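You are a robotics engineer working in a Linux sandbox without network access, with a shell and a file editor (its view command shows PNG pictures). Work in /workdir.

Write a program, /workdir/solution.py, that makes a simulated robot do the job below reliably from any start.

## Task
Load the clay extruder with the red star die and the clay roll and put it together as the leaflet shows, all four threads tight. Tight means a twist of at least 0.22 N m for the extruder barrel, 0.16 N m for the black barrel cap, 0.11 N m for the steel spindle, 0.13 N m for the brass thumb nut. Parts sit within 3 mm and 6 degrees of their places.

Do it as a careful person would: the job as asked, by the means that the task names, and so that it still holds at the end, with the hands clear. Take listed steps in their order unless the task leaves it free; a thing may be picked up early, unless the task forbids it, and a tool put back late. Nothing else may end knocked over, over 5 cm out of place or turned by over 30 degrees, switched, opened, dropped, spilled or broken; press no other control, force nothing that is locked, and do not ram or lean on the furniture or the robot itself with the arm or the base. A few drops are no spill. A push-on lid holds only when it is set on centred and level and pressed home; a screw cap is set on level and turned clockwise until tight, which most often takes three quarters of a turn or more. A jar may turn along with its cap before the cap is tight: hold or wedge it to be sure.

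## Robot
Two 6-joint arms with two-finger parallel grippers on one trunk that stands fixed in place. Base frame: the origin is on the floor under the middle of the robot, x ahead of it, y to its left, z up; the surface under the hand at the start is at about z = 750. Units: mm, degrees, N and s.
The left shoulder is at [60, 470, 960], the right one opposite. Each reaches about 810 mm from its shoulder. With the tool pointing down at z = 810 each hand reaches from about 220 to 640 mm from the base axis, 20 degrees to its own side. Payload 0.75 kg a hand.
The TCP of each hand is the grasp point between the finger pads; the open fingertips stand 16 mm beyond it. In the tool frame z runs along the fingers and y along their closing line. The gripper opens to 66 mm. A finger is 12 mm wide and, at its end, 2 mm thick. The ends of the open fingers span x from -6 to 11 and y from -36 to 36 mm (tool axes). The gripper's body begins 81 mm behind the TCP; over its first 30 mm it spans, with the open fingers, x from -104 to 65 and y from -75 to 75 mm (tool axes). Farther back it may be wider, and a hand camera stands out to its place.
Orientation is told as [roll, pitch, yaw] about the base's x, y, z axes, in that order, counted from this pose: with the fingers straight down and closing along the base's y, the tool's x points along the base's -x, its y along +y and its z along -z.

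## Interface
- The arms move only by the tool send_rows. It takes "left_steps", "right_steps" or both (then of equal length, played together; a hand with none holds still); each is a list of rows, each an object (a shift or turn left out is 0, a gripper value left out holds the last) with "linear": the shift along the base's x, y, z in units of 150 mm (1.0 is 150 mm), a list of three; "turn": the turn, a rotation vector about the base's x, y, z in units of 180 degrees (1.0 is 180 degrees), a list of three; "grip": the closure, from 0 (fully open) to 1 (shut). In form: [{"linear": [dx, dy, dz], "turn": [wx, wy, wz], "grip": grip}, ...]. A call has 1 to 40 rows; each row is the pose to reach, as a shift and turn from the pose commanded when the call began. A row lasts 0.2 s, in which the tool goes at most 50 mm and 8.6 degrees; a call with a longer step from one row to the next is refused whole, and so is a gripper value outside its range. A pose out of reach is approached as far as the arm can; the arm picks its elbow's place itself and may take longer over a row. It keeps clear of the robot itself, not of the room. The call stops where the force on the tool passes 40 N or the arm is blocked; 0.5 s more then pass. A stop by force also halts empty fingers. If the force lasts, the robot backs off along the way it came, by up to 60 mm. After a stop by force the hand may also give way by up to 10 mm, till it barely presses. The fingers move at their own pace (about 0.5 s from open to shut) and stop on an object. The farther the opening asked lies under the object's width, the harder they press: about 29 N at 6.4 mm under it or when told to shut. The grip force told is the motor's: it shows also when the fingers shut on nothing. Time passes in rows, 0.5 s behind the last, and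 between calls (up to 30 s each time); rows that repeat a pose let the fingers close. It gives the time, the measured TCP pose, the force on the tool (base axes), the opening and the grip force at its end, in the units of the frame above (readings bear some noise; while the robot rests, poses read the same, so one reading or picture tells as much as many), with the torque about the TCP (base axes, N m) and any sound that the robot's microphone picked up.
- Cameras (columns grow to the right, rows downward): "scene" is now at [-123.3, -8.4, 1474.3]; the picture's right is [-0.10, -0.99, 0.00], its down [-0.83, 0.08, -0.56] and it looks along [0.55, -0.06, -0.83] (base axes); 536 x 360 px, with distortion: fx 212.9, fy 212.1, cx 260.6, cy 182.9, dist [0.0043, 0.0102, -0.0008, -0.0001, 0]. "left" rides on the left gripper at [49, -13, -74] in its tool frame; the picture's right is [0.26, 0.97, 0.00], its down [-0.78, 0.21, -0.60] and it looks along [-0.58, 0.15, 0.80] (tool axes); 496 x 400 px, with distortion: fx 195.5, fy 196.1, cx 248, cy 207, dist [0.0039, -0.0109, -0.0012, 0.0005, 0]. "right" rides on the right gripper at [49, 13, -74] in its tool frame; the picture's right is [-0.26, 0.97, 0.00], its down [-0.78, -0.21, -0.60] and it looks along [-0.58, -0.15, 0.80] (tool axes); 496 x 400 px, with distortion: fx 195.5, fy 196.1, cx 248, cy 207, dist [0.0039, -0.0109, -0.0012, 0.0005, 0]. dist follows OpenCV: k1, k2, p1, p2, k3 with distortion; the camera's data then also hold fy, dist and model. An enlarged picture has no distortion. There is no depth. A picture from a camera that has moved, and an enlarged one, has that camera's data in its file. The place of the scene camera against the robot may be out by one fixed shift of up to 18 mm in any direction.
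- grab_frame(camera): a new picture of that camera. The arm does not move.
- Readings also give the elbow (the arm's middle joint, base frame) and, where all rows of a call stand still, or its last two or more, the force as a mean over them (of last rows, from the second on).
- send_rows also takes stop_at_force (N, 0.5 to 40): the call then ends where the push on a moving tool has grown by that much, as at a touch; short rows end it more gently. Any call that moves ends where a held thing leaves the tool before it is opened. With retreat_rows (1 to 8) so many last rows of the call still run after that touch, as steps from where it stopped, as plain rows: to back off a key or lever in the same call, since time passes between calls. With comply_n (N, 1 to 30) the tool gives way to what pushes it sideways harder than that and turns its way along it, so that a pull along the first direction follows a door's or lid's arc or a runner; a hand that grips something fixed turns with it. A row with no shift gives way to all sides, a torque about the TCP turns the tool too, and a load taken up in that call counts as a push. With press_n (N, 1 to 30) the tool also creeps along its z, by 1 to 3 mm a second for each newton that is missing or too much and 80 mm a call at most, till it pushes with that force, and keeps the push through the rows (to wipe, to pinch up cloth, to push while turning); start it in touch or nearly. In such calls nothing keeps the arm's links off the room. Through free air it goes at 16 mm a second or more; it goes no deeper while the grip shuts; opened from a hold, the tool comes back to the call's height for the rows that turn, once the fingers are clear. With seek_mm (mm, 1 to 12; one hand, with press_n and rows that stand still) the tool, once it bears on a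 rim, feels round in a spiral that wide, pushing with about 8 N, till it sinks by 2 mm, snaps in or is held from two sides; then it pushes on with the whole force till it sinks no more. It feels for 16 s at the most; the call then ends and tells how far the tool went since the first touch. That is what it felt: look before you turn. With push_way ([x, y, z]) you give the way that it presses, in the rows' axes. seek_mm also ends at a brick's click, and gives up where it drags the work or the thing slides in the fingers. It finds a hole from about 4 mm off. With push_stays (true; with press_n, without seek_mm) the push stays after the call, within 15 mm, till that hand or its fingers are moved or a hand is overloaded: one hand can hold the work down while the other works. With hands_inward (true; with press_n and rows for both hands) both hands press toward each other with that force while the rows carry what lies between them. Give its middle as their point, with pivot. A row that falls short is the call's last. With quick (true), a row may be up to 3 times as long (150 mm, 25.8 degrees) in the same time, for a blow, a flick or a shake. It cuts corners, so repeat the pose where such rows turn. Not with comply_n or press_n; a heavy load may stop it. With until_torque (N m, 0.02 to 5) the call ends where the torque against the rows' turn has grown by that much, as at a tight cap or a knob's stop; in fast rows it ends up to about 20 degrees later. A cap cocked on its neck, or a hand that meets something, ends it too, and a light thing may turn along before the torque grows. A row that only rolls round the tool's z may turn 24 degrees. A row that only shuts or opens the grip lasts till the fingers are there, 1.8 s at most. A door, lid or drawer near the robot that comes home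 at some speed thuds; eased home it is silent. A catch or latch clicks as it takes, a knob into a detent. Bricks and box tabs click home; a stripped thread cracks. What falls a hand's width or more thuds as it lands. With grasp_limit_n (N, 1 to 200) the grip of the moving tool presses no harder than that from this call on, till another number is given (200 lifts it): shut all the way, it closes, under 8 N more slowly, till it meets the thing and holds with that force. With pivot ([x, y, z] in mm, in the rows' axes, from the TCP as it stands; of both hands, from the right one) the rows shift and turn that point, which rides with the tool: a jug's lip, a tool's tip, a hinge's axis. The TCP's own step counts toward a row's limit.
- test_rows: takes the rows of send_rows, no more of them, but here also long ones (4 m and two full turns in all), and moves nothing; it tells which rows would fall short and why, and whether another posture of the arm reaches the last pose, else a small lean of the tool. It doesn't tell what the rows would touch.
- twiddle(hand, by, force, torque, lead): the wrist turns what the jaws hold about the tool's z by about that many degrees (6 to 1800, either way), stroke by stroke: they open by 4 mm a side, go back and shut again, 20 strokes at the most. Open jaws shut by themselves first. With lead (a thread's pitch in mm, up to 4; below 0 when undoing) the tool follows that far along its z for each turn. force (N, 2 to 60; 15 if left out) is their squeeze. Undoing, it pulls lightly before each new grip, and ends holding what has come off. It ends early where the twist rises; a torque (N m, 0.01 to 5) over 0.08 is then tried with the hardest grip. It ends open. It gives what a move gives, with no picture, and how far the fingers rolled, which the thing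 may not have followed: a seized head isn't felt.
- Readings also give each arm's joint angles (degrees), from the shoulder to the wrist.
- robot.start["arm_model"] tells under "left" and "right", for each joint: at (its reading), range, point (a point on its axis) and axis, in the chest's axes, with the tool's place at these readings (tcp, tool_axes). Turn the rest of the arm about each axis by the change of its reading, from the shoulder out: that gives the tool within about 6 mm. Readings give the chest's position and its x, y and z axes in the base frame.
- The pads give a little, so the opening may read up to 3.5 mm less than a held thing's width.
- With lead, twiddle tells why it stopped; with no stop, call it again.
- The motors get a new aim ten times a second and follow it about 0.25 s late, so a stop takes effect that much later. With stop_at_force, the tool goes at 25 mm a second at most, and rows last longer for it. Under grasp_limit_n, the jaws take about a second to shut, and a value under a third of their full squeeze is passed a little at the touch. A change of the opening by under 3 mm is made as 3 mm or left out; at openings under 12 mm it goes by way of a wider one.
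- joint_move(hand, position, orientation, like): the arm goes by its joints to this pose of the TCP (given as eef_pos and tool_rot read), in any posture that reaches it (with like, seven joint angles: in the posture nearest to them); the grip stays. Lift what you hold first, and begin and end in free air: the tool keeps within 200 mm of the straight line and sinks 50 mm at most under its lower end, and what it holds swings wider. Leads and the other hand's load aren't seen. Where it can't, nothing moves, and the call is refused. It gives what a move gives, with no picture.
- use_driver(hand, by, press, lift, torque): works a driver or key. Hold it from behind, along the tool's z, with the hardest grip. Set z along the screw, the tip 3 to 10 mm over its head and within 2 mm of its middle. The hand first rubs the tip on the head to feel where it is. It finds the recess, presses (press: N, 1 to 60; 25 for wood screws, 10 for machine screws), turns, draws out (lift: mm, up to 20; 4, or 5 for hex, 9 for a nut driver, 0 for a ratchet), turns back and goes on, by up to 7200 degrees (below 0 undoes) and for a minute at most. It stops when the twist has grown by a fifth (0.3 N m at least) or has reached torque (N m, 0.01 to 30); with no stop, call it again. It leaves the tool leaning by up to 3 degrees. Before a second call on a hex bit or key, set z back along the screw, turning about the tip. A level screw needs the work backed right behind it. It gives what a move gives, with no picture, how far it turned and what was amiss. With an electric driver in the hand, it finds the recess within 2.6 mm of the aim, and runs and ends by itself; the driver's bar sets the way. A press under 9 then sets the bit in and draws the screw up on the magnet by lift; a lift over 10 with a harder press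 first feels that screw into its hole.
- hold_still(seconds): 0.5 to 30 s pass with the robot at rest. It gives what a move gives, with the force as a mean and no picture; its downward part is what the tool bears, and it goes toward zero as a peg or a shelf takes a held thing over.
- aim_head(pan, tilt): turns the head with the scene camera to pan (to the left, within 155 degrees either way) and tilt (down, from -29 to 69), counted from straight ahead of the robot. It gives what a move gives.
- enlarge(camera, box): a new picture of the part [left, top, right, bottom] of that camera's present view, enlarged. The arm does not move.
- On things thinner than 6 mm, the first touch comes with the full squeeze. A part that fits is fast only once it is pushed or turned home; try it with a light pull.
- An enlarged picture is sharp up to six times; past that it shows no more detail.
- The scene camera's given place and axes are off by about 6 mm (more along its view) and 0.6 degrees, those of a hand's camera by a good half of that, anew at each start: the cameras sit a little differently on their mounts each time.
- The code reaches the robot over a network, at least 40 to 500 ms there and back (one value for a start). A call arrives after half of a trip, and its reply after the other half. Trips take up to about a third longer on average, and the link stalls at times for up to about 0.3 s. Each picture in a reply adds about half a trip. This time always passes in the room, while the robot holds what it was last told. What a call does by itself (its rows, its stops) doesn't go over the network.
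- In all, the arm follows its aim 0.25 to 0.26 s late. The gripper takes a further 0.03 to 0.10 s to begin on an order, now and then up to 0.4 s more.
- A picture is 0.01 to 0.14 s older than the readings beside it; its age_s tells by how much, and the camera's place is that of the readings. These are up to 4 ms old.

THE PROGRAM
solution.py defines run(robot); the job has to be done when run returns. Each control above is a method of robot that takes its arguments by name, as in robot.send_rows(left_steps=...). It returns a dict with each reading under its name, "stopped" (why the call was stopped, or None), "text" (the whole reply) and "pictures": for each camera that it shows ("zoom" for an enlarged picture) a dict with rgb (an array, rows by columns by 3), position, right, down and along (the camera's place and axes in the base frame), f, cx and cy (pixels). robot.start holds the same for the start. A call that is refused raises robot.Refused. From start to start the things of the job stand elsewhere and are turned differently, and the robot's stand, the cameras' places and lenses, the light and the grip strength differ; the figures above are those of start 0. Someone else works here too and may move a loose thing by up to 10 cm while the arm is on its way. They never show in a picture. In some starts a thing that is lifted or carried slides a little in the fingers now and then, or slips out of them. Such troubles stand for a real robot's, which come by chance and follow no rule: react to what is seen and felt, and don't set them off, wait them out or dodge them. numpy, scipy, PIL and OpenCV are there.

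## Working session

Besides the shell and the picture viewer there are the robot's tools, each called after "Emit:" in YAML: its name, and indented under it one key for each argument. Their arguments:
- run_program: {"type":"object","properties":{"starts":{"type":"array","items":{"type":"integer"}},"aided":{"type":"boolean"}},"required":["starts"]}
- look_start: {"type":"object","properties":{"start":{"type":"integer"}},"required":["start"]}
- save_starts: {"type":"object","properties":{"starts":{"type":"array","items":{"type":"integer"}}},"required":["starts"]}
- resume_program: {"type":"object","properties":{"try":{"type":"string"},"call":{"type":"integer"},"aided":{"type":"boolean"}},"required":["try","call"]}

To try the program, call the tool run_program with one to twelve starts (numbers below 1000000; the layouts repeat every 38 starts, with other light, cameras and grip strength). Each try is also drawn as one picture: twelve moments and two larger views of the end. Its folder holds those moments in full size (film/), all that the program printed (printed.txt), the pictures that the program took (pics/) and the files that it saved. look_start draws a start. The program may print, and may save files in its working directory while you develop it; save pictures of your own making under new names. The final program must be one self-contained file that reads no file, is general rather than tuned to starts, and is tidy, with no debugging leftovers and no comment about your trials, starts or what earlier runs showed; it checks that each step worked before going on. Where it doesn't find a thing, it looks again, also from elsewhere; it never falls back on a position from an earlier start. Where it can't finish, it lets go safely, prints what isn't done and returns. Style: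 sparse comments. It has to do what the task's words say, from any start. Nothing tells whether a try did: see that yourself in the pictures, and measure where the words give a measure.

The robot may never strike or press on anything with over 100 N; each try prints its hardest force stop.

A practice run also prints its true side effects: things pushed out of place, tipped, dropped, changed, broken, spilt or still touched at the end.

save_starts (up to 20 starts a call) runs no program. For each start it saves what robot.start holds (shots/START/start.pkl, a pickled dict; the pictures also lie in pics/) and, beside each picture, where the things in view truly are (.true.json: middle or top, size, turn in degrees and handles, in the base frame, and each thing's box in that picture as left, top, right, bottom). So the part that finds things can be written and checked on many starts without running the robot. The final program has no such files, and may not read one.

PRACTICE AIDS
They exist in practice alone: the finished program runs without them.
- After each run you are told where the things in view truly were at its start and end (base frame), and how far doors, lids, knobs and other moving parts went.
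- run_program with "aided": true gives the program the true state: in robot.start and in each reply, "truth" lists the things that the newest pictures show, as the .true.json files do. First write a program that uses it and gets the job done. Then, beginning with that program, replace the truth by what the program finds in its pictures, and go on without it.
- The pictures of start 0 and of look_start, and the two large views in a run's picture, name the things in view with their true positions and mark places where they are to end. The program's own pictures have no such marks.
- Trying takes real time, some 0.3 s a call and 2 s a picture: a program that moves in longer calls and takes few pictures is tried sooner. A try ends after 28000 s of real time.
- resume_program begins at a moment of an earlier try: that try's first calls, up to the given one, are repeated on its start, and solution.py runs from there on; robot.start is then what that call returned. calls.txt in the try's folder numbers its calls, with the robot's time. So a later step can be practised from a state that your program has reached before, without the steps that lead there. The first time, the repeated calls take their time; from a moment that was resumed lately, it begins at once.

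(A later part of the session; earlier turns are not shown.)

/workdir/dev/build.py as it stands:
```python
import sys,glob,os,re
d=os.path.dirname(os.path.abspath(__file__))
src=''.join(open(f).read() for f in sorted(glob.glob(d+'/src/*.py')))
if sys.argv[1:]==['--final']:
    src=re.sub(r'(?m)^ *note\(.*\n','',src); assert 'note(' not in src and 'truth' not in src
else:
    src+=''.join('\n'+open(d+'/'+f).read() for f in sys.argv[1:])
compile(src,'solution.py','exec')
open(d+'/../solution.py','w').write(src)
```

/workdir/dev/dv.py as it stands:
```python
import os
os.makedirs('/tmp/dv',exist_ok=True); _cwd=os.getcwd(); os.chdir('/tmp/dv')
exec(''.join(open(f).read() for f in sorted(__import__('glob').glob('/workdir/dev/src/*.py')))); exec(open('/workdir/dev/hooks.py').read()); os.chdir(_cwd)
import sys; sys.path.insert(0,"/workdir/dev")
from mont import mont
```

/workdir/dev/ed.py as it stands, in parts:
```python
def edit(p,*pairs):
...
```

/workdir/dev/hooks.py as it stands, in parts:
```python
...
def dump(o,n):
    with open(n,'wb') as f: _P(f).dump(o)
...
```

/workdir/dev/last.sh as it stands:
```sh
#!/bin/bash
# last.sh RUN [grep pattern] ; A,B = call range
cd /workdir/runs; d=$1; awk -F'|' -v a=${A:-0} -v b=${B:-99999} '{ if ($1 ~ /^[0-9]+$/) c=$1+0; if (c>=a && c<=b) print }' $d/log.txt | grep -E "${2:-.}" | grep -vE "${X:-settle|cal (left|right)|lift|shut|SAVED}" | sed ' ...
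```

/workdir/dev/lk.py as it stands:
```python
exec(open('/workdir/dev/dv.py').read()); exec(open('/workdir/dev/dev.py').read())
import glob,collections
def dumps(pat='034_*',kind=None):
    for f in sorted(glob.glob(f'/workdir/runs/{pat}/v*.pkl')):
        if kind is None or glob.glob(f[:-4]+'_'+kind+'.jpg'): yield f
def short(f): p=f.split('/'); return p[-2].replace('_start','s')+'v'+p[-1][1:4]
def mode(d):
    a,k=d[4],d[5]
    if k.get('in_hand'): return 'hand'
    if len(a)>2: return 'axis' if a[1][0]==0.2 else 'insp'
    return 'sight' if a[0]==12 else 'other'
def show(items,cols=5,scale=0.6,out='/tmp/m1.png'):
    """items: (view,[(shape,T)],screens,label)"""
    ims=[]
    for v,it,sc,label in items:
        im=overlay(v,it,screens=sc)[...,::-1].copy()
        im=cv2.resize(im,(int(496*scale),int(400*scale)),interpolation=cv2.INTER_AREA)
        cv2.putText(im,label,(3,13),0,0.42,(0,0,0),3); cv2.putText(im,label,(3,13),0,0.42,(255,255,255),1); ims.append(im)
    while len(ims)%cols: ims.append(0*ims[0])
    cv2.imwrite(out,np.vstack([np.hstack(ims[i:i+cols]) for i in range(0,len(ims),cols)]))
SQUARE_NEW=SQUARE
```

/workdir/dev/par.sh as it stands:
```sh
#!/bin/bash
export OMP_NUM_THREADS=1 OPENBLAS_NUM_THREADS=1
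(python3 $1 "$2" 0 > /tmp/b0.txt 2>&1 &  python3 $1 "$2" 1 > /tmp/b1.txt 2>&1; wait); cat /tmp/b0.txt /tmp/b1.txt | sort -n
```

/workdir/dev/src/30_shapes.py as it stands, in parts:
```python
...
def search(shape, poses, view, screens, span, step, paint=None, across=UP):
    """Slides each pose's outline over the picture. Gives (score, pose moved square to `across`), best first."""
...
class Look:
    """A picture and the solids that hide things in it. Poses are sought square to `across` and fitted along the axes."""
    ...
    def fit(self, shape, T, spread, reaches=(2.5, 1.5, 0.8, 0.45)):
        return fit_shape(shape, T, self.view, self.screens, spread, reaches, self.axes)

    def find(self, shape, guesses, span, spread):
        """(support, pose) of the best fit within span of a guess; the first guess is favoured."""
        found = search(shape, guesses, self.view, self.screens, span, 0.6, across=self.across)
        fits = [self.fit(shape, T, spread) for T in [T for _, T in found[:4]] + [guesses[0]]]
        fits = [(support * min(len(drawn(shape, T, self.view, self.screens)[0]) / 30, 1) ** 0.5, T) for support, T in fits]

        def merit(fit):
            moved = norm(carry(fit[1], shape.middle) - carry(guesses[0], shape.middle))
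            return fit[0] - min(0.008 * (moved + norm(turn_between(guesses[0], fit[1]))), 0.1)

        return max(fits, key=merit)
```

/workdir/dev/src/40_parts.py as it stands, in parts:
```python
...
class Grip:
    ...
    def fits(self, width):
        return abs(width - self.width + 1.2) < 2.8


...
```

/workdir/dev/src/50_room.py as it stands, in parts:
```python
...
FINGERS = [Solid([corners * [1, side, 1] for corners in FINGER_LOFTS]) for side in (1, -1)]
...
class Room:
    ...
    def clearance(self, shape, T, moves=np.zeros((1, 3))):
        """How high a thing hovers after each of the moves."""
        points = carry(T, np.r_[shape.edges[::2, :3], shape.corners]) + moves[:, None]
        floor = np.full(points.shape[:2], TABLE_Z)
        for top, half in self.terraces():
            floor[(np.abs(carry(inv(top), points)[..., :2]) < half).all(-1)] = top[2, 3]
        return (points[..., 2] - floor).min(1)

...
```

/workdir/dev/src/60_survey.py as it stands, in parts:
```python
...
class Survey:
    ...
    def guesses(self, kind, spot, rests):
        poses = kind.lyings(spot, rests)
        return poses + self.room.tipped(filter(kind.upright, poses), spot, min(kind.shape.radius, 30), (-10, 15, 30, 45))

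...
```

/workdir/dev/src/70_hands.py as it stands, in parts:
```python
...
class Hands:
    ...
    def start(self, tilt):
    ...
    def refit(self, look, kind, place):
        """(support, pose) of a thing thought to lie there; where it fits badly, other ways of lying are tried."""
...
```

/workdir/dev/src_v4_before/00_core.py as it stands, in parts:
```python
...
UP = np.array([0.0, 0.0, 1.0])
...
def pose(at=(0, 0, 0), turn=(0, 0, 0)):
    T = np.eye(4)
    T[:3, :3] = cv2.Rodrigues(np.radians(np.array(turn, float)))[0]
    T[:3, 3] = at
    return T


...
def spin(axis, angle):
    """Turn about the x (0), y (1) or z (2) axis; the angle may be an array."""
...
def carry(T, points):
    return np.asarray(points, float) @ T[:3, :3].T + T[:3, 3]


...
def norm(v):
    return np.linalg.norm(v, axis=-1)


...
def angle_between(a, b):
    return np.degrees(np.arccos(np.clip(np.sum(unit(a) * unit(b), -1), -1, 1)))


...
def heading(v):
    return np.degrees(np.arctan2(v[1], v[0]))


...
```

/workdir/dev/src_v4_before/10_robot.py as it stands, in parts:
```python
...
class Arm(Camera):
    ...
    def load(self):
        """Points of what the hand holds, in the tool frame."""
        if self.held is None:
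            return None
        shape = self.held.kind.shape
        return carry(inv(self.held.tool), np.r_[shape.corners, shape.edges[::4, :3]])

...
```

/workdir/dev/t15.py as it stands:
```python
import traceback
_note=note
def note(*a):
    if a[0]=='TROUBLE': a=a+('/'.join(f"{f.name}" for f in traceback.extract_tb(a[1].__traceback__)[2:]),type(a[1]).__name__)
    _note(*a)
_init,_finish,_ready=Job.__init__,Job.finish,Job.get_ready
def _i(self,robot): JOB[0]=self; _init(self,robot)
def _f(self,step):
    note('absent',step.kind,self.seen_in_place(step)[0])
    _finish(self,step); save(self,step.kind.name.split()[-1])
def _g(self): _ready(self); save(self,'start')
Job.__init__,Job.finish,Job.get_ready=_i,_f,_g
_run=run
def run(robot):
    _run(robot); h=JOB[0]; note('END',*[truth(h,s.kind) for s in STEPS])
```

View /tmp/m1.png

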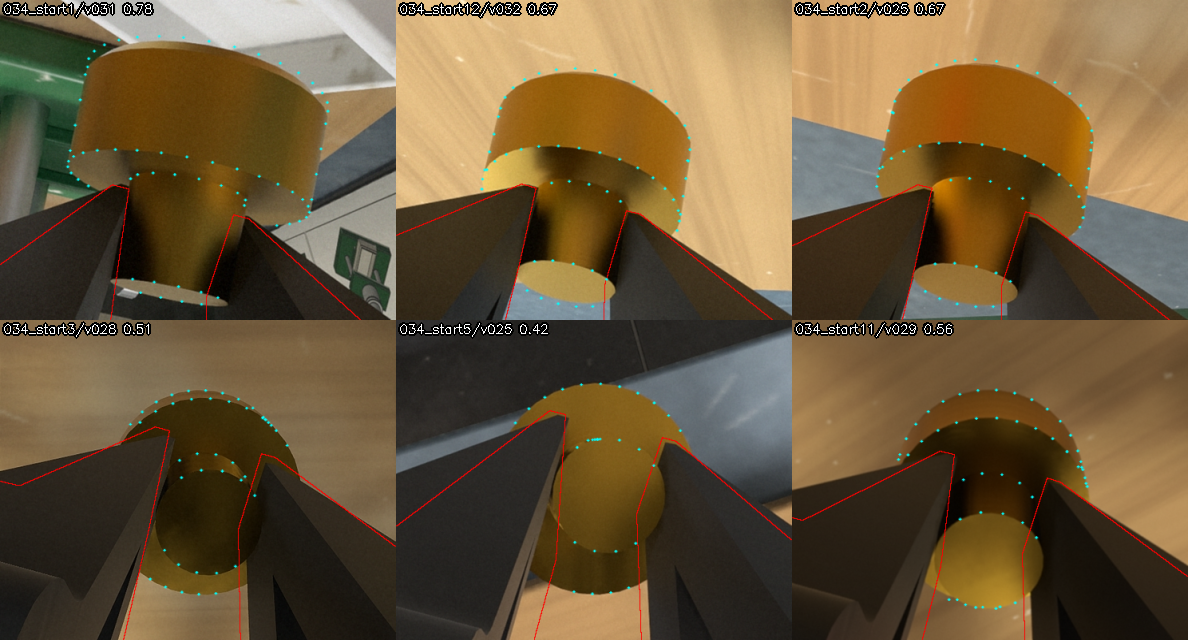

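```bash
cd /workdir/dev; cat > /tmp/p.py <<'E'
exec(open('/workdir/dev/lk.py').read())
note=lambda *a:None
R=[]
L=[f for f in dumps('034_*')]
for n,f in enumerate(L):
    if n%2!=int(sys.argv[2]): continue
    d=load(f)
    if not isinstance(d[2],Kind) or mode(d)!='sight': continue
    v,sc,kind,g,a,k,s,T=d
    sc=[(FINGERS[i],X) if i<2 else (s_,X) for i,(s_,X) in enumerate(sc)]
    h=load(os.path.dirname(f)+'/start.pkl')[1]; h.perched=None
    look=Look(v,sc); t0=time.time()
    s1,T1=h.refit(look,kind,g[0]); m=kind.shape.middle
    dd,da=norm(carry(T1,m)-carry(T,m)),angle_between(T1[:3,2],T[:3,2])
    if s1<0.8 or dd>2 or da>5: print(short(f),kind.name.split()[-1],f"{s:.2f}->{s1:.2f} d{dd:.0f} a{da:.0f} {time.time()-t0:.1f}s",flush=True); R.append((f,T1,s1))
pickle.dump(R,open(f'/tmp/rf{sys.argv[2]}.pkl','wb'))
E
time ./par.sh /tmp/p.py x | awk '{printf "%s; ", $0}' | sed 's/034s/s/g'
```

```text
s0v002 die 0.64->0.90 d7 a63 1.5s; s0v015 die 0.67->0.90 d7 a39 0.3s; s0v048 nut 0.69->0.68 d1 a2 0.7s; s0v050 nut 0.67->0.64 d1 a1 0.7s; s0v065 spindle 0.56->0.66 d0 a1 2.2s; s0v077 bar 0.73->0.77 d1 a0 0.2s; s0v101 slide 0.38->0.69 d7 a11 0.5s; s11v013 barrel 0.73->0.79 d0 a0 0.4s; s11v028 nut 0.57->0.59 d0 a0 0.2s; s11v033 nut 0.64->0.64 d0 a0 0.2s; s11v048 spindle 0.73->0.77 d0 a0 0.5s; s12v011 barrel 0.70->0.75 d3 a6 1.1s; s12v012 barrel 0.73->0.72 d0 a0 1.0s; s12v031 nut 0.68->0.66 d0 a0 0.2s; s12v046 spindle 0.60->0.65 d1 a1 0.5s; s12v056 bar 0.88->0.77 d1 a0 0.5s; s12v094 slide 0.70->0.68 d0 a0 0.2s; s1v009 barrel 0.79->0.78 d0 a0 0.4s; s1v024 nut 0.69->0.71 d1 a0 0.2s; s1v027 nut 0.78->0.74 d3 a0 0.2s; s1v030 nut 0.83->0.83 d4 a0 0.2s; s1v045 spindle 0.61->0.72 d0 a0 1.9s; s1v055 bar 0.81->0.73 d4 a0 0.2s; s1v076 slide 0.72->0.69 d2 a0 0.2s; s2v024 nut 0.76->0.71 d0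 a0 0.2s; s2v039 spindle 0.69->0.76 d0 a0 2.0s; s2v049 bar 0.86->0.74 d0 a0 0.2s; s2v059 nut 0.85->0.90 d3 a3 0.7s; s3v027 nut 0.74->0.64 d0 a0 0.2s; s3v042 spindle 0.63->0.74 d0 a1 0.5s; s3v052 bar 0.81->0.77 d1 a0 0.2s; s3v075 slide 0.74->0.68 d2 a0 0.3s; s3v088 slide 0.65->0.73 d3 a2 0.5s; s4v022 barrel 0.74->0.79 d0 a1 0.4s; s4v030 roll 0.55->0.69 d1 a1 0.2s; s4v037 nut 0.65->0.62 d4 a25 0.7s; s4v054 spindle 0.72->0.77 d1 a1 2.1s; s4v064 bar 0.67->0.78 d1 a0 0.2s; s4v075 bar 0.48->0.51 d4 a2 0.2s; s4v076 bar 0.52->0.50 d0 a1 0.2s; s4v092 bar 0.80->0.92 d2 a1 0.1s; s5v024 nut 0.68->0.72 d6 a34 0.6s; s5v039 spindle 0.61->0.62 d0 a0 0.4s; s5v053 bar 0.80->0.93 d2 a1 0.1s; s5v064 bar 0.72->0.51 d18 a2 0.2s; s5v065 bar 0.61->0.46 d1 a1 0.2s; s6v009 barrel 0.69->0.72 d0 a0 0.4s; s6v026 nut 0.51->0.47 d2 a0 0.2s; s6v041 spindle 0.57->0.63 d0 a0 1.9s; s6v053 bar 0.73->0.78 d2 a0 0.2s; s6v064 bar 0.60->0.65 d1 a2 0.2s; s6v065 bar 0.52->0.56 d2 a2 0.2s; s6v076 bar 0.53->0.57 d7 a3 0.2s; s6v078 bar 0.58->0.64 d6 a3 0.2s; s6v080 bar 0.61->0.65 d1 a1 0.2s; s6v081 bar 0.66->0.65 d2 a1 0.2s; s6v083 bar 0.53->0.54 d3 a2 0.2s; s6v085 bar 0.64->0.55 d3 a2 0.2s; s6v087 bar 0.53->0.57 d3 a3 0.2s; s7v009 barrel 0.68->0.73 d0 a1 0.4s; s7v024 nut 0.47->0.42 d2 a0 0.2s; s7v039 spindle 0.63->0.68 d0 a1 0.5s; s7v121 slide 0.68->0.80 d2 a1 0.5s; s7v139 slide 0.65->0.65 d0 a0 0.2s; s7v150 slide 0.61->0.71 d3 a1 0.5s; s8v009 barrel 0.64->0.69 d1 a1 0.4s; s8v024 nut 0.50->0.52 d0 a0 0.2s; s8v041 spindle 0.71->0.73 d0 a1 0.5s; s8v079 nut 0.92->0.97 d1 a6 0.1s; 
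real	0m27.544s
user	0m47.431s
sys	0m0.859s
```

```bash
cd /workdir/dev; cat > /tmp/q.py <<'E'
exec(open('/workdir/dev/lk.py').read())
R={short(f):(f,T,s) for n in (0,1) for f,T,s in pickle.load(open(f'/tmp/rf{n}.pkl','rb'))}
ims=[]
for n in 's0v002 s0v015 s0v101 s12v011 s1v055 s1v076 s3v075 s5v039 s3v088 s12v094'.split():
    f,T,s=R['034'+n]; d=load(f); sc=[(FINGERS[i],X) if i<2 else (s_,X) for i,(s_,X) in enumerate(d[1])]
    ims.append((d[0],[(d[2].shape,T)],sc,f"{n} {s:.2f}"))
show(ims,5,0.62)
E
python3 /tmp/q.py
```

```text
(no output)
```

View /tmp/m1.png

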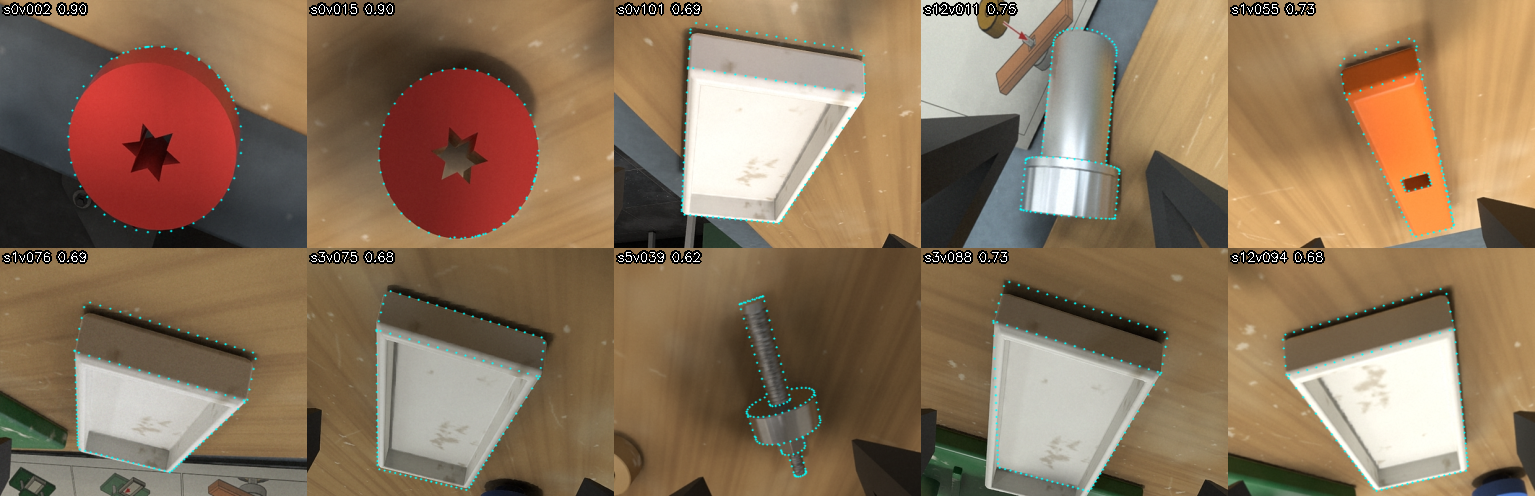

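```bash
cd /workdir/dev; cat > /tmp/q.py <<'E'
exec(open('/workdir/dev/lk.py').read())
ims=[]
h=load('/workdir/runs/034_start0/start.pkl')[1]
for n in (2,3,6,7,15):
    try: d=load(f'/workdir/runs/034_start0/v{n:03d}.pkl')
    except Exception: continue
    v,sc,kind,g=d[:4]; sc=[(FINGERS[i],X) if i<2 else (s_,X) for i,(s_,X) in enumerate(sc)]
    mid=carry(d[7],kind.shape.middle); print(n,mode(d),kind.name,d[6],mid)
    if mode(d)!='sight': continue
    G=[spin(2,y)@spin(1,t) for t in range(0,91,10) for y in np.arange(0,360,10/max(np.sin(np.radians(t)),0.03))]
    G=[pose(mid-carry(T,kind.shape.middle))@T for T in G]
    F=search(kind.shape,G,v,sc,15,0.6)
    L=Look(v,sc); fits=[(sco,)+L.fit(kind.shape,T,(5,5,5,5,5,2)) for sco,T in F[:14]]
    for sco,s,T in fits: print(f"  search {sco:.2f} fit {s:.2f} tilt {angle_between(T[:3,2],UP):.0f} az {heading(T[:3,2]):.0f} offaxis {angle_between(T[:3,2],v.eye-mid):.0f} clr {h.room.clearance(kind.shape,T)[0]:.1f}")
    for sco,s,T in fits[:5]: ims.append((v,[(kind.shape,T)],sc,f"{n} {s:.2f} {angle_between(T[:3,2],v.eye-mid):.0f}"))
show(ims,5,0.62)
E
python3 /tmp/q.py; W=120 N=22 ./last.sh 034_start0 "look|TROUBLE|rest|plan"
```

```text
2 sight red star die 0.6436311370245009 [267.2  112.97 764.46]
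  search 0.33 fit 0.71 tilt 10 az 1 offaxis 7 clr 0.2
  search 0.33 fit 0.77 tilt 15 az 178 offaxis 33 clr -2.3
  search 0.32 fit 0.73 tilt 15 az -154 offaxis 31 clr -3.8
  search 0.32 fit 0.74 tilt 57 az -2 offaxis 39 clr -5.9
  search 0.32 fit 0.98 tilt 19 az -32 offaxis 9 clr -4.3
  search 0.31 fit 0.93 tilt 30 az 1 offaxis 13 clr -7.3
  search 0.31 fit 0.88 tilt 35 az -3 offaxis 17 clr -7.0
  search 0.31 fit 0.98 tilt 12 az -9 offaxis 6 clr -2.9
  search 0.31 fit 0.94 tilt 27 az 32 offaxis 16 clr -6.2
  search 0.31 fit 0.92 tilt 18 az 42 offaxis 14 clr -4.0
  search 0.30 fit 0.77 tilt 17 az 150 offaxis 33 clr -3.1
  search 0.30 fit 1.00 tilt 6 az 180 offaxis 23 clr 0.5
  search 0.30 fit 0.85 tilt 47 az -3 offaxis 29 clr -4.8
  search 0.30 fit 0.81 tilt 48 az -32 offaxis 33 clr -8.3
3 hand red star die 0.6867556949179325 [268.45 109.83 813.73]
6 hand red star die 0.5903362337455365 [492.23  29.08 842.91]
7 axis stand 0.5509959310643407 [493.76  33.37 796.79]
15 sight red star die 0.6687439710001039 [359.03 115.75 769.05]
  search 0.55 fit 0.95 tilt 31 az 130 offaxis 7 clr -1.6
  search 0.55 fit 1.00 tilt 30 az 156 offaxis 6 clr -0.7
  search 0.54 fit 0.92 tilt 39 az 154 offaxis 9 clr -1.6
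  search 0.53 fit 1.00 tilt 40 az 136 offaxis 9 clr -0.6
  search 0.52 fit 1.00 tilt 26 az 146 offaxis 6 clr -0.8
  search 0.51 fit 0.97 tilt 38 az 132 offaxis 9 clr -0.5
  search 0.49 fit 1.00 tilt 31 az 144 offaxis 1 clr -1.2
  search 0.47 fit 0.83 tilt 22 az 164 offaxis 14 clr -1.4
  search 0.46 fit 1.00 tilt 24 az 130 offaxis 11 clr -1.2
  search 0.46 fit 0.72 tilt 5 az 146 offaxis 27 clr 0.3
  search 0.45 fit 0.78 tilt 57 az 128 offaxis 27 clr -4.4
  search 0.44 fit 1.00 tilt 44 az 144 offaxis 12 clr -1.8
  search 0.44 fit 0.74 tilt 49 az 167 offaxis 22 clr -3.4
  search 0.44 fit 0.98 tilt 37 az 162 offaxis 12 clr -1.3
94|123 plan red star die 6.4 2.3 left -52 [-7.4 0. 23.7] None
98|132 look v2 red star die 0.6 [0.1 -1.7 -3.1] [3.4 1.1 -1.]
107|142 look v3 red star die 0.6 [-0.1 0.5 -0.] [0.8 -0.2 0.1]
113|149 look v4 stand 0.5 [0. 0.1 0.4] [0.3 1.4 -0.1]
117|152 look v5 red star die 0.6 [0.1 0.1 -0.] [-0.1 0.1 -0.1]
157|293 look v6 red star die 0.5 [-0.9 3.2 -0.] [-0.8 -0.9 0.5]
158|293 rest [-0.5 -3.4 7.9] 2.9 T(8,0) z62-108 yaw-49 tilt39
162|297 look v7 stand 0.5 [-0.1 0.1 0.4] [0.6 -0.1 -0.2]
166|300 look v8 red star die 0.6 [-0.2 -1. -0.] [0.8 0.4 0.7]
189|379 look v9 red star die 0.6 [0.1 0.5 0.] [0.2 -0.3 0.3]
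190|379 rest [-0.5 -3.4 7.8] 0.1 T(8,1) z61-108 yaw-49 tilt39
194|383 look v10 stand 0.5 [-0. 0.1 0.4] [0.2 -0.1 -0.2]
198|386 look v11 red star die 0.6 [0.5 0.5 -0.] [-0.2 1.3 0.1]
222|466 look v12 red star die 0.6 [-0. 0.3 -0.] [0.9 -1.1 -0.]
223|466 rest [0.4 -6. 8.3] 0.2 T(9,-1) z62-109 yaw-49 tilt39
224|468 TROUBLE the red star die does not go in put_in Trouble
234|481 look v13 red star die 0.6 [-0. 0.1 0.] [0.5 0.6 0.]
254|499 plan red star die 3.7 2.3 left -15 [-2.2 0. 24.7] None
258|508 look v15 red star die 0.6 [-0. 0. -0.] [-0.1 0.7 0.1]
268|519 look v16 red star die 0.8 [-4.4 -4.8 0.] [3.6 -2.3 4.3]
272|524 look v17 stand 0.6 [0.1 0. -0.1] [-0.4 -0.3 0.]
276|527 look v18 red star die 0.8 [-8.8 -9.3 0.1] [0.5 -0.2 1.4]
```

View /tmp/m1.png

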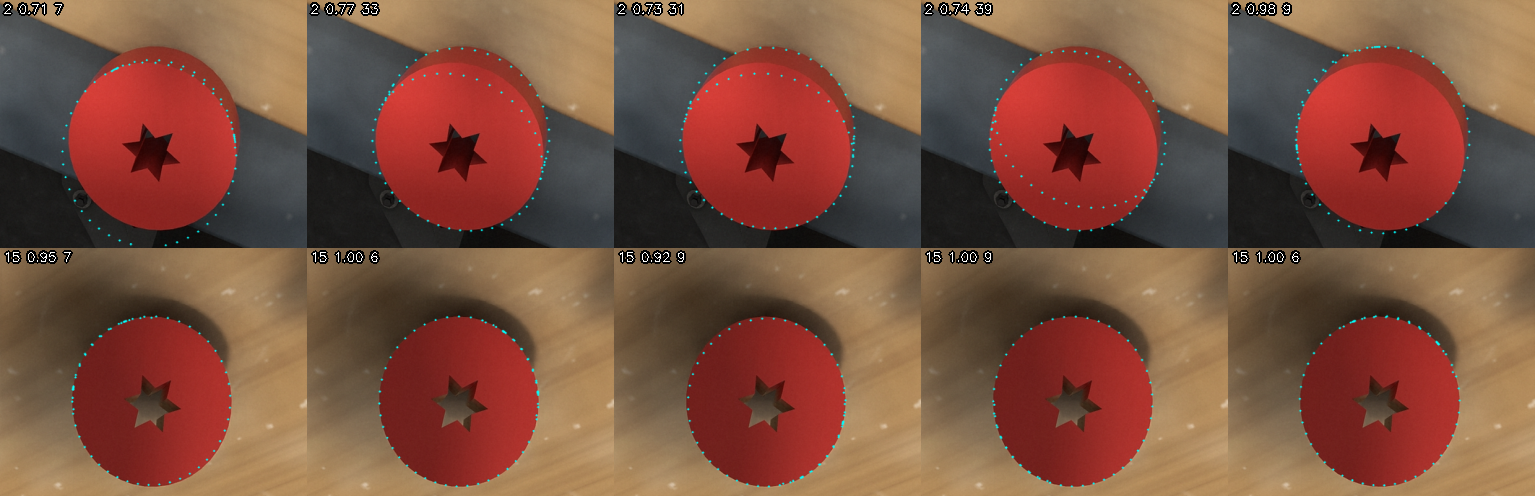

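```bash
cd /workdir/dev; cat > /tmp/e.py <<'E'
exec(open('/workdir/dev/ed.py').read())
edit('30_shapes.py',
("""        found = search(shape, guesses, self.view, self.screens, span, 0.6, across=self.across)
        fits = [self.fit(shape, T, spread) for T in [T for _, T in found[:4]] + [guesses[0]]]
""","""        found = [T for some in (guesses[:1], guesses[1:]) if some for _, T in search(
            shape, some, self.view, self.screens, span, 0.6, across=self.across)[:min(4 + len(some) // 8, 16)]]
        fits = [self.fit(shape, T, spread) for T in found + guesses[:1]]
"""))
E
python3 /tmp/e.py; ./par.sh /tmp/p.py x | grep -v nut | awk '$4!="d0" && $4!="d1" {printf "%s; ", $0}' | sed 's/034s/s/g'; python3 build.py hooks.py dev.py t15.py; rm -rf src_v5; cp -r src src_v5
```

```text
s0v002 die 0.64->0.90 d7 a63 1.6s; s0v015 die 0.67->0.90 d7 a39 0.5s; s0v101 slide 0.38->0.69 d7 a11 0.6s; s12v011 barrel 0.70->0.75 d3 a6 1.3s; s1v055 bar 0.81->0.73 d4 a0 0.3s; s1v076 slide 0.72->0.69 d2 a0 0.3s; s3v075 slide 0.74->0.68 d2 a0 0.3s; s3v088 slide 0.65->0.73 d3 a2 0.7s; s4v075 bar 0.48->0.51 d4 a2 0.2s; s4v092 bar 0.80->0.92 d2 a1 0.1s; s5v053 bar 0.80->0.93 d2 a1 0.1s; s5v064 bar 0.72->0.51 d18 a2 0.2s; s6v053 bar 0.73->0.78 d2 a0 0.3s; s6v065 bar 0.52->0.56 d2 a2 0.2s; s6v076 bar 0.53->0.57 d7 a3 0.2s; s6v078 bar 0.58->0.64 d6 a3 0.2s; s6v081 bar 0.66->0.65 d2 a1 0.2s; s6v083 bar 0.53->0.54 d3 a2 0.3s; s6v085 bar 0.64->0.55 d3 a2 0.2s; s6v087 bar 0.53->0.57 d3 a3 0.3s; s7v121 slide 0.68->0.80 d2 a1 0.7s; s7v150 slide 0.61->0.71 d3 a1 0.7s; 
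```

Emit:
run_program:
  starts: [0,4,5,6,7,9,10,13,16,17,18,19]
  aided: true

```text
start 0: the program ran to its end; ended at 1335 s after 1019 calls; force stops 0; side effects: none; picture: runs/035_start0/film.png
truly, at the start (base frame, mm): extruder stand middle [500.0, 30.0, 797.0], turned -90.0 degrees; red star die middle [268.0, 109.0, 760.0], turned 124.0 degrees; red clay roll middle [421.0, 201.0, 788.0], turned 33.0 degrees; brass piston middle [267.0, 322.0, 767.0], turned -178.0 degrees; orange handle bar middle [378.0, -221.0, 766.0], turned 76.0 degrees; white catch slide middle [351.0, -46.0, 768.0], turned -105.0 degrees; extruder barrel middle [486.0, 363.0, 783.0], turned -162.0 degrees; black barrel cap middle [472.0, -307.0, 780.0], turned -117.0 degrees; steel spindle middle [299.0, -248.0, 775.0], turned 30.0 degrees; brass thumb nut middle [478.0, -207.0, 766.0], turned -12.0 degrees; extruder ware board middle [440.0, 30.0, 763.0], turned -90.0 degrees; blue round die middle [345.0, 190.0, 769.0], turned -90.0 degrees; yellow square die middle [345.0, 340.0, 769.0], turned -90.0 degrees; extruder leaflet middle [718.0, -8.0, 883.0], turned -89.0 degrees
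truly, at the end (base frame, mm): extruder stand middle [498.0, 27.0, 797.0], turned -77.0 degrees; orange handle bar middle [498.0, 27.0, 979.0], turned -154.0 degrees; white catch slide middle [483.0, 23.0, 780.0], turned -75.0 degrees; extruder barrel middle [498.0, 27.0, 868.0], turned 156.0 degrees; black barrel cap middle [498.0, 27.0, 923.0], turned -178.0 degrees; steel spindle middle [498.0, 27.0, 960.0], turned -69.0 degrees; brass thumb nut middle [498.0, 27.0, 991.0], turned 116.0 degrees; yellow square die middle [345.0, 340.0, 769.0], turned -90.0 degrees; blue round die middle [345.0, 190.0, 769.0], turned -90.0 degrees
The extruder is loaded and put together.

start 4: the program ran to its end; ended at 1623 s after 958 calls; force stops 0; side effects: none; picture: runs/035_start4/film.png
truly, at the start (base frame, mm): extruder stand middle [500.0, 30.0, 797.0], turned -90.0 degrees; red star die middle [522.0, 343.0, 769.0], turned -101.0 degrees; red clay roll middle [541.0, 254.0, 788.0], turned 113.0 degrees; brass piston middle [269.0, 239.0, 767.0], turned -92.0 degrees; orange handle bar middle [511.0, -202.0, 766.0], turned -155.0 degrees; white catch slide middle [310.0, 50.0, 768.0], turned 141.0 degrees; extruder barrel middle [449.0, 281.0, 783.0], turned -31.0 degrees; black barrel cap middle [496.0, -323.0, 780.0], turned 31.0 degrees; steel spindle middle [484.0, -83.0, 775.0], turned -37.0 degrees; brass thumb nut middle [389.0, -60.0, 766.0], turned -93.0 degrees; extruder ware board middle [440.0, 30.0, 763.0], turned -90.0 degrees; blue round die middle [345.0, 190.0, 769.0], turned -90.0 degrees; yellow square die middle [345.0, 340.0, 769.0], turned -90.0 degrees; extruder leaflet middle [721.0, -14.0, 883.0], turned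 -94.0 degrees
truly, at the end (base frame, mm): extruder stand middle [504.0, 26.0, 797.0], turned -90.0 degrees; orange handle bar middle [504.0, 26.0, 979.0], turned -121.0 degrees; white catch slide middle [489.0, 26.0, 780.0], turned -89.0 degrees; extruder barrel middle [504.0, 26.0, 868.0], turned 146.0 degrees; black barrel cap middle [504.0, 26.0, 923.0], turned -58.0 degrees; steel spindle middle [504.0, 26.0, 960.0], turned -121.0 degrees; brass thumb nut middle [504.0, 26.0, 991.0], turned -85.0 degrees; yellow square die middle [347.0, 339.0, 769.0], turned -90.0 degrees; blue round die middle [347.0, 189.0, 769.0], turned -90.0 degrees
The extruder is loaded and put together.

start 5: the program ran to its end; ended at 1489 s after 1175 calls; force stops 0; side effects: none; picture: runs/035_start5/film.png
truly, at the start (base frame, mm): extruder stand middle [550.0, 30.0, 797.0], turned -90.0 degrees; red star die middle [571.0, 341.0, 769.0], turned 173.0 degrees; red clay roll middle [569.0, 245.0, 788.0], turned 35.0 degrees; brass piston middle [312.0, 298.0, 762.0], turned -83.0 degrees; orange handle bar middle [445.0, -92.0, 766.0], turned 11.0 degrees; white catch slide middle [341.0, -156.0, 768.0], turned 176.0 degrees; extruder barrel middle [511.0, 173.0, 783.0], turned 40.0 degrees; black barrel cap middle [571.0, -160.0, 780.0], turned -22.0 degrees; steel spindle middle [510.0, -296.0, 775.0], turned -49.0 degrees; brass thumb nut middle [438.0, -194.0, 766.0], turned 144.0 degrees; blue round die middle [395.0, 190.0, 769.0], turned -90.0 degrees; extruder ware board middle [490.0, 30.0, 763.0], turned -90.0 degrees; yellow square die middle [395.0, 340.0, 769.0], turned -90.0 degrees; extruder leaflet middle [777.0, -12.0,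 883.0], turned -88.0 degrees
truly, at the end (base frame, mm): extruder stand middle [552.0, 31.0, 797.0], turned -90.0 degrees; orange handle bar middle [552.0, 31.0, 979.0], turned 45.0 degrees; white catch slide middle [537.0, 30.0, 780.0], turned -90.0 degrees; extruder barrel middle [552.0, 31.0, 868.0], turned 169.0 degrees; black barrel cap middle [552.0, 31.0, 923.0], turned -63.0 degrees; steel spindle middle [552.0, 31.0, 960.0], turned -50.0 degrees; brass thumb nut middle [552.0, 31.0, 991.0], turned 156.0 degrees; yellow square die middle [396.0, 340.0, 769.0], turned -90.0 degrees; blue round die middle [396.0, 190.0, 769.0], turned -90.0 degrees
The extruder is loaded and put together.

start 6: the program ran to its end; ended at 1429 s after 1084 calls; force stops 0; side effects: none; picture: runs/035_start6/film.png
truly, at the start (base frame, mm): extruder stand middle [500.0, 30.0, 797.0], turned -90.0 degrees; red star die middle [555.0, 256.0, 769.0], turned 133.0 degrees; red clay roll middle [527.0, 339.0, 788.0], turned 54.0 degrees; brass piston middle [425.0, 150.0, 772.0], turned 0.0 degrees; orange handle bar middle [365.0, -136.0, 766.0], turned 69.0 degrees; white catch slide middle [323.0, 93.0, 768.0], turned 59.0 degrees; extruder barrel middle [506.0, 156.0, 783.0], turned 6.0 degrees; black barrel cap middle [564.0, -93.0, 780.0], turned -175.0 degrees; steel spindle middle [298.0, -268.0, 775.0], turned -19.0 degrees; brass thumb nut middle [598.0, -231.0, 766.0], turned -148.0 degrees; blue round die middle [345.0, 190.0, 769.0], turned -90.0 degrees; extruder ware board middle [440.0, 30.0, 763.0], turned -90.0 degrees; yellow square die middle [345.0, 340.0, 769.0], turned -90.0 degrees; extruder leaflet middle [711.0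, 33.0, 883.0], turned -91.0 degrees
truly, at the end (base frame, mm): extruder stand middle [500.0, 32.0, 797.0], turned -90.0 degrees; orange handle bar middle [500.0, 32.0, 979.0], turned 59.0 degrees; white catch slide middle [485.0, 31.0, 780.0], turned -90.0 degrees; extruder barrel middle [500.0, 32.0, 868.0], turned 95.0 degrees; black barrel cap middle [500.0, 32.0, 923.0], turned 143.0 degrees; steel spindle middle [500.0, 32.0, 960.0], turned -121.0 degrees; brass thumb nut middle [500.0, 32.0, 991.0], turned -178.0 degrees; yellow square die middle [346.0, 340.0, 769.0], turned -90.0 degrees; blue round die middle [345.0, 190.0, 769.0], turned -90.0 degrees
The extruder is loaded and put together.

start 7: the program ran to its end; ended at 1430 s after 1131 calls; force stops 0; side effects: none; picture: runs/035_start7/film.png
truly, at the start (base frame, mm): extruder stand middle [477.0, -37.0, 797.0], turned 77.0 degrees; red star die middle [397.0, 293.0, 769.0], turned -37.0 degrees; red clay roll middle [557.0, 253.0, 788.0], turned -156.0 degrees; brass piston middle [315.0, 140.0, 772.0], turned 31.0 degrees; orange handle bar middle [303.0, -239.0, 766.0], turned -104.0 degrees; white catch slide middle [467.0, 196.0, 768.0], turned 94.0 degrees; extruder barrel middle [408.0, 380.0, 783.0], turned 118.0 degrees; black barrel cap middle [553.0, -291.0, 780.0], turned 174.0 degrees; steel spindle middle [537.0, -173.0, 775.0], turned 115.0 degrees; brass thumb nut middle [387.0, -188.0, 766.0], turned -34.0 degrees; blue round die middle [335.0, 196.0, 769.0], turned -89.0 degrees; yellow square die middle [333.0, 346.0, 769.0], turned -89.0 degrees; extruder ware board middle [432.0, 37.0, 763.0], turned -89.0 degrees; extruder leaflet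 middle [731.0, 47.0, 883.0], turned -96.0 degrees
truly, at the end (base frame, mm): extruder stand middle [479.0, -36.0, 797.0], turned 76.0 degrees; red star die middle [478.0, -36.0, 835.0], turned 153.0 degrees; red clay roll middle [479.0, -36.0, 872.0], turned -101.0 degrees; orange handle bar middle [479.0, -36.0, 979.0], turned 61.0 degrees; white catch slide middle [517.0, -46.0, 780.0], turned -103.0 degrees; extruder barrel middle [479.0, -36.0, 868.0], turned 74.0 degrees; black barrel cap middle [479.0, -36.0, 923.0], turned -159.0 degrees; steel spindle middle [479.0, -36.0, 960.0], turned -123.0 degrees; brass thumb nut middle [479.0, -36.0, 991.0], turned 94.0 degrees; yellow square die middle [334.0, 345.0, 769.0], turned -89.0 degrees; blue round die middle [336.0, 195.0, 769.0], turned -89.0 degrees
Stopped, because the fingers missed the catch slide. Not done: catch slide.

start 9: the program ran to its end; ended at 816 s after 622 calls; force stops 4, the hardest at 40 N; side effects: none; picture: runs/035_start9/film.png
truly, at the start (base frame, mm): extruder stand middle [550.0, 80.0, 797.0], turned -90.0 degrees; red star die middle [463.0, 338.0, 769.0], turned 107.0 degrees; red clay roll middle [588.0, -58.0, 788.0], turned -47.0 degrees; brass piston middle [360.0, 329.0, 772.0], turned -102.0 degrees; orange handle bar middle [614.0, -276.0, 766.0], turned 54.0 degrees; white catch slide middle [376.0, 4.0, 768.0], turned 115.0 degrees; extruder barrel middle [479.0, 422.0, 783.0], turned -34.0 degrees; black barrel cap middle [338.0, -198.0, 780.0], turned -152.0 degrees; steel spindle middle [526.0, -151.0, 775.0], turned -37.0 degrees; brass thumb nut middle [468.0, -208.0, 766.0], turned 8.0 degrees; blue round die middle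 [395.0, 240.0, 769.0], turned -90.0 degrees; extruder ware board middle [490.0, 80.0, 763.0], turned -90.0 degrees; yellow square die middle [395.0, 390.0, 769.0], turned -90.0 degrees
truly, at the end (base frame, mm): extruder stand middle [550.0, 80.0, 797.0], turned -90.0 degrees; red clay roll middle [457.0, -52.0, 774.0], turned 100.0 degrees; brass piston middle [360.0, 329.0, 772.0], turned -102.0 degrees; orange handle bar middle [614.0, -276.0, 766.0], turned 54.0 degrees; white catch slide middle [376.0, 4.0, 768.0], turned 115.0 degrees; extruder barrel middle [550.0, 80.0, 868.0], turned 122.0 degrees; black barrel cap middle [338.0, -198.0, 780.0], turned -152.0 degrees; steel spindle middle [509.0, -117.0, 774.0], turned 137.0 degrees; brass thumb nut middle [468.0, -208.0, 766.0], turned 8.0 degrees; yellow square die middle [395.0, 390.0, 769.0], turned -90.0 degrees; blue round die middle [395.0, 240.0, 769.0], turned -90.0 degrees
Stopped, because the right arm: stopped in row 5 (right hand): the arm was blocked; the commanded pose is now the measured one. Not done: clay roll, piston, barrel cap, spindle, handle bar, thumb nut, catch slide.

start 10: the program ran to its end; ended at 1256 s after 829 calls; force stops 0; side effects: none; picture: runs/035_start10/film.png
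truly, at the start (base frame, mm): extruder stand middle [500.0, -70.0, 797.0], turned -90.0 degrees; red star die middle [379.0, 36.0, 769.0], turned 168.0 degrees; red clay roll middle [428.0, 249.0, 788.0], turned -68.0 degrees; brass piston middle [267.0, 82.0, 767.0], turned -166.0 degrees; orange handle bar middle [302.0, -341.0, 766.0], turned 43.0 degrees; white catch slide middle [367.0, -60.0, 768.0], turned 160.0 degrees; extruder barrel middle [534.0, 201.0, 783.0], turned 169.0 degrees; black barrel cap middle [447.0, -388.0, 780.0], turned 62.0 degrees; steel spindle middle [497.0, -199.0, 775.0], turned -101.0 degrees; brass thumb nut middle [369.0, -171.0, 766.0], turned -88.0 degrees; extruder ware board middle [440.0, -70.0, 763.0], turned -90.0 degrees; blue round die middle [345.0, 90.0, 769.0], turned -90.0 degrees; yellow square die middle [345.0, 240.0, 769.0], turned -90.0 degrees; extruder leaflet middle [720.0, -69.0, 883.0], turned -92.0 degrees
truly, at the end (base frame, mm): extruder stand middle [497.0, -71.0, 797.0], turned -90.0 degrees; red star die middle [497.0, -71.0, 835.0], turned 147.0 degrees; red clay roll middle [498.0, -71.0, 872.0], turned 32.0 degrees; orange handle bar middle [497.0, -70.0, 979.0], turned -176.0 degrees; white catch slide middle [483.0, -69.0, 780.0], turned 90.0 degrees; extruder barrel middle [497.0, -71.0, 868.0], turned 159.0 degrees; black barrel cap middle [497.0, -71.0, 923.0], turned 22.0 degrees; brass thumb nut middle [497.0, -71.0, 991.0], turned 142.0 degrees; yellow square die middle [345.0, 240.0, 769.0], turned -90.0 degrees
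The extruder is loaded and put together.

start 13: the program ran to its end; ended at 1461 s after 895 calls; force stops 0; side effects: none; picture: runs/035_start13/film.png
truly, at the start (base frame, mm): extruder stand middle [514.0, 102.0, 797.0], turned -73.0 degrees; red star die middle [445.0, 347.0, 769.0], turned -68.0 degrees; red clay roll middle [457.0, -95.0, 788.0], turned 14.0 degrees; brass piston middle [340.0, 249.0, 772.0], turned -41.0 degrees; orange handle bar middle [437.0, -291.0, 766.0], turned 162.0 degrees; white catch slide middle [360.0, -40.0, 768.0], turned -94.0 degrees; extruder barrel middle [517.0, 365.0, 783.0], turned 100.0 degrees; black barrel cap middle [388.0, -127.0, 780.0], turned 175.0 degrees; steel spindle middle [584.0, -288.0, 775.0], turned -19.0 degrees; brass thumb nut middle [475.0, -157.0, 766.0], turned -70.0 degrees; blue round die middle [345.0, 190.0, 769.0], turned -90.0 degrees; extruder ware board middle [440.0, 30.0, 763.0], turned -90.0 degrees; yellow square die middle [345.0, 340.0, 769.0], turned -90.0 degrees; extruder leaflet middle [737.0, 69.0, 883.0], turned -91.0 degrees
truly, at the end (base frame, mm): extruder stand middle [515.0, 101.0, 797.0], turned -74.0 degrees; orange handle bar middle [515.0, 101.0, 979.0], turned -10.0 degrees; white catch slide middle [501.0, 95.0, 780.0], turned 106.0 degrees; extruder barrel middle [515.0, 101.0, 868.0], turned 163.0 degrees; black barrel cap middle [515.0, 101.0, 923.0], turned -172.0 degrees; steel spindle middle [515.0, 101.0, 960.0], turned -104.0 degrees; brass thumb nut middle [515.0, 101.0, 991.0], turned -35.0 degrees; yellow square die middle [345.0, 340.0, 769.0], turned -90.0 degrees; blue round die middle [345.0, 190.0, 769.0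], turned -90.0 degrees
The extruder is loaded and put together.

start 16: the program ran to its end; ended at 2904 s after 1700 calls; force stops 0; side effects: none; picture: runs/035_start16/film.png
truly, at the start (base frame, mm): extruder stand middle [600.0, 30.0, 797.0], turned -90.0 degrees; red star die middle [366.0, 251.0, 760.0], turned 138.0 degrees; red clay roll middle [501.0, 336.0, 788.0], turned 102.0 degrees; brass piston middle [649.0, 194.0, 772.0], turned -16.0 degrees; orange handle bar middle [412.0, -206.0, 766.0], turned 163.0 degrees; white catch slide middle [460.0, 84.0, 768.0], turned -22.0 degrees; extruder barrel middle [610.0, 253.0, 783.0], turned -90.0 degrees; black barrel cap middle [514.0, -106.0, 780.0], turned -69.0 degrees; steel spindle middle [726.0, -267.0, 765.0], turned 105.0 degrees; brass thumb nut middle [368.0, -2.0, 762.0], turned -91.0 degrees; blue round die middle [445.0, 190.0, 769.0], turned -90.0 degrees; yellow square die middle [445.0, 340.0, 769.0], turned -90.0 degrees; extruder ware board middle [540.0, 30.0, 763.0], turned -90.0 degrees
truly, at the end (base frame, mm): extruder stand middle [603.0, 25.0, 797.0], turned -93.0 degrees; orange handle bar middle [603.0, 25.0, 979.0], turned -153.0 degrees; white catch slide middle [588.0, 25.0, 780.0], turned 88.0 degrees; extruder barrel middle [603.0, 25.0, 868.0], turned 97.0 degrees; black barrel cap middle [603.0, 25.0, 923.0], turned -36.0 degrees; steel spindle middle [603.0, 25.0, 960.0], turned -151.0 degrees; brass thumb nut middle [603.0, 25.0, 991.0], turned 13.0 degrees; yellow square die middle [447.0, 338.0, 769.0], turned -90.0 degrees; blue round die middle [447.0, 188.0, 769.0], turned -90.0 degrees
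Stopped, because the catch slide is not seated. Not done: catch slide.

start 17: the program ran to its end; ended at 1629 s after 1087 calls; force stops 0; side effects: none; picture: runs/035_start17/film.png
truly, at the start (base frame, mm): extruder stand middle [500.0, 80.0, 797.0], turned -90.0 degrees; red star die middle [452.0, 241.0, 769.0], turned -73.0 degrees; red clay roll middle [542.0, 339.0, 788.0], turned 52.0 degrees; brass piston middle [382.0, 176.0, 772.0], turned 1.0 degrees; orange handle bar middle [312.0, -198.0, 766.0], turned 9.0 degrees; white catch slide middle [310.0, -59.0, 768.0], turned 14.0 degrees; extruder barrel middle [555.0, 246.0, 783.0], turned 10.0 degrees; black barrel cap middle [472.0, -94.0, 780.0], turned 104.0 degrees; steel spindle middle [501.0, -180.0, 775.0], turned -104.0 degrees; brass thumb nut middle [450.0, -216.0, 766.0], turned 69.0 degrees; blue round die middle [345.0, 240.0, 769.0], turned -90.0 degrees; extruder ware board middle [440.0, 80.0, 763.0], turned -90.0 degrees; yellow square die middle [345.0, 390.0, 769.0], turned -90.0 degrees; extruder leaflet middle [720.0, 96.0, 883.0], turned -91.0 degrees
truly, at the end (base frame, mm): extruder stand middle [504.0, 82.0, 797.0], turned -85.0 degrees; orange handle bar middle [504.0, 82.0, 979.0], turned 109.0 degrees; white catch slide middle [490.0, 79.0, 780.0], turned 95.0 degrees; extruder barrel middle [504.0, 82.0, 868.0], turned -174.0 degrees; black barrel cap middle [504.0, 82.0, 923.0], turned -157.0 degrees; steel spindle middle [504.0, 82.0, 960.0], turned -161.0 degrees; brass thumb nut middle [504.0, 82.0, 991.0], turned 112.0 degrees; yellow square die middle [345.0, 390.0, 769.0], turned -90.0 degrees; blue round die middle [345.0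, 240.0, 769.0], turned -90.0 degrees
The extruder is loaded and put together.

start 18: the program ran to its end; ended at 3118 s after 2061 calls; force stops 0; side effects: none; picture: runs/035_start18/film.png
truly, at the start (base frame, mm): extruder stand middle [550.0, -20.0, 797.0], turned -90.0 degrees; red star die middle [453.0, 166.0, 769.0], turned -61.0 degrees; red clay roll middle [492.0, 323.0, 788.0], turned -90.0 degrees; brass piston middle [509.0, 265.0, 772.0], turned -100.0 degrees; orange handle bar middle [441.0, -226.0, 766.0], turned -35.0 degrees; white catch slide middle [402.0, -102.0, 768.0], turned -13.0 degrees; extruder barrel middle [402.0, 37.0, 783.0], turned 78.0 degrees; black barrel cap middle [683.0, -302.0, 770.0], turned -156.0 degrees; steel spindle middle [344.0, -282.0, 775.0], turned -4.0 degrees; brass thumb nut middle [453.0, -318.0, 766.0], turned -12.0 degrees; blue round die middle [395.0, 140.0, 769.0], turned -90.0 degrees; yellow square die middle [395.0, 290.0, 769.0], turned -90.0 degrees; extruder ware board middle [490.0, -20.0, 763.0], turned -90.0 degrees
truly, at the end (base frame, mm): extruder stand middle [556.0, -23.0, 797.0], turned -91.0 degrees; orange handle bar middle [556.0, -23.0, 979.0], turned -109.0 degrees; white catch slide middle [541.0, -21.0, 780.0], turned -91.0 degrees; extruder barrel middle [556.0, -23.0, 868.0], turned 106.0 degrees; black barrel cap middle [556.0, -23.0, 923.0], turned -158.0 degrees; steel spindle middle [556.0, -23.0, 960.0], turned 165.0 degrees; brass thumb nut middle [556.0, -23.0, 991.0], turned 9.0 degrees; yellow square die middle [398.0, 289.0, 769.0], turned -90.0 degrees; blue round die middle [398.0, 139.0, 769.0], turned -90.0 degrees
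Stopped, because the catch slide is not seated. Not done: catch slide.

start 19: the program ran to its end; ended at 1832 s after 1309 calls; force stops 0; side effects: none; picture: runs/035_start19/film.png
truly, at the start (base frame, mm): extruder stand middle [550.0, -20.0, 797.0], turned -90.0 degrees; red star die middle [621.0, 258.0, 769.0], turned -106.0 degrees; red clay roll middle [624.0, 144.0, 788.0], turned -63.0 degrees; brass piston middle [311.0, 122.0, 762.0], turned 169.0 degrees; orange handle bar middle [500.0, -336.0, 766.0], turned 130.0 degrees; white catch slide middle [370.0, -15.0, 768.0], turned 118.0 degrees; extruder barrel middle [463.0, 298.0, 783.0], turned 13.0 degrees; black barrel cap middle [525.0, -179.0, 780.0], turned 92.0 degrees; steel spindle middle [309.0, -254.0, 765.0], turned -103.0 degrees; brass thumb nut middle [450.0, -141.0, 766.0], turned -19.0 degrees; blue round die middle [395.0, 140.0, 769.0], turned -90.0 degrees; yellow square die middle [395.0, 290.0, 769.0], turned -90.0 degrees; extruder ware board middle [490.0, -20.0, 763.0], turned -90.0 degrees
truly, at the end (base frame, mm): extruder stand middle [573.0, -17.0, 797.0], turned -90.0 degrees; red star die middle [573.0, -17.0, 835.0], turned -60.0 degrees; red clay roll middle [573.0, -17.0, 872.0], turned -81.0 degrees; brass piston middle [572.0, -17.0, 912.0], turned -59.0 degrees; orange handle bar middle [573.0, -17.0, 979.0], turned -127.0 degrees; white catch slide middle [558.0, -16.0, 780.0], turned -92.0 degrees; extruder barrel middle [573.0, -17.0, 868.0], turned 60.0 degrees; black barrel cap middle [573.0, -17.0, 923.0], turned 13.0 degrees; steel spindle middle [573.0, -17.0, 960.0], turned -122.0 degrees; brass thumb nut middle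 [573.0, -17.0, 991.0], turned -107.0 degrees; yellow square die middle [395.0, 291.0, 769.0], turned -90.0 degrees; blue round die middle [396.0, 141.0, 769.0], turned -90.0 degrees
Stopped, because the catch slide is not where it was. Not done: catch slide.
```

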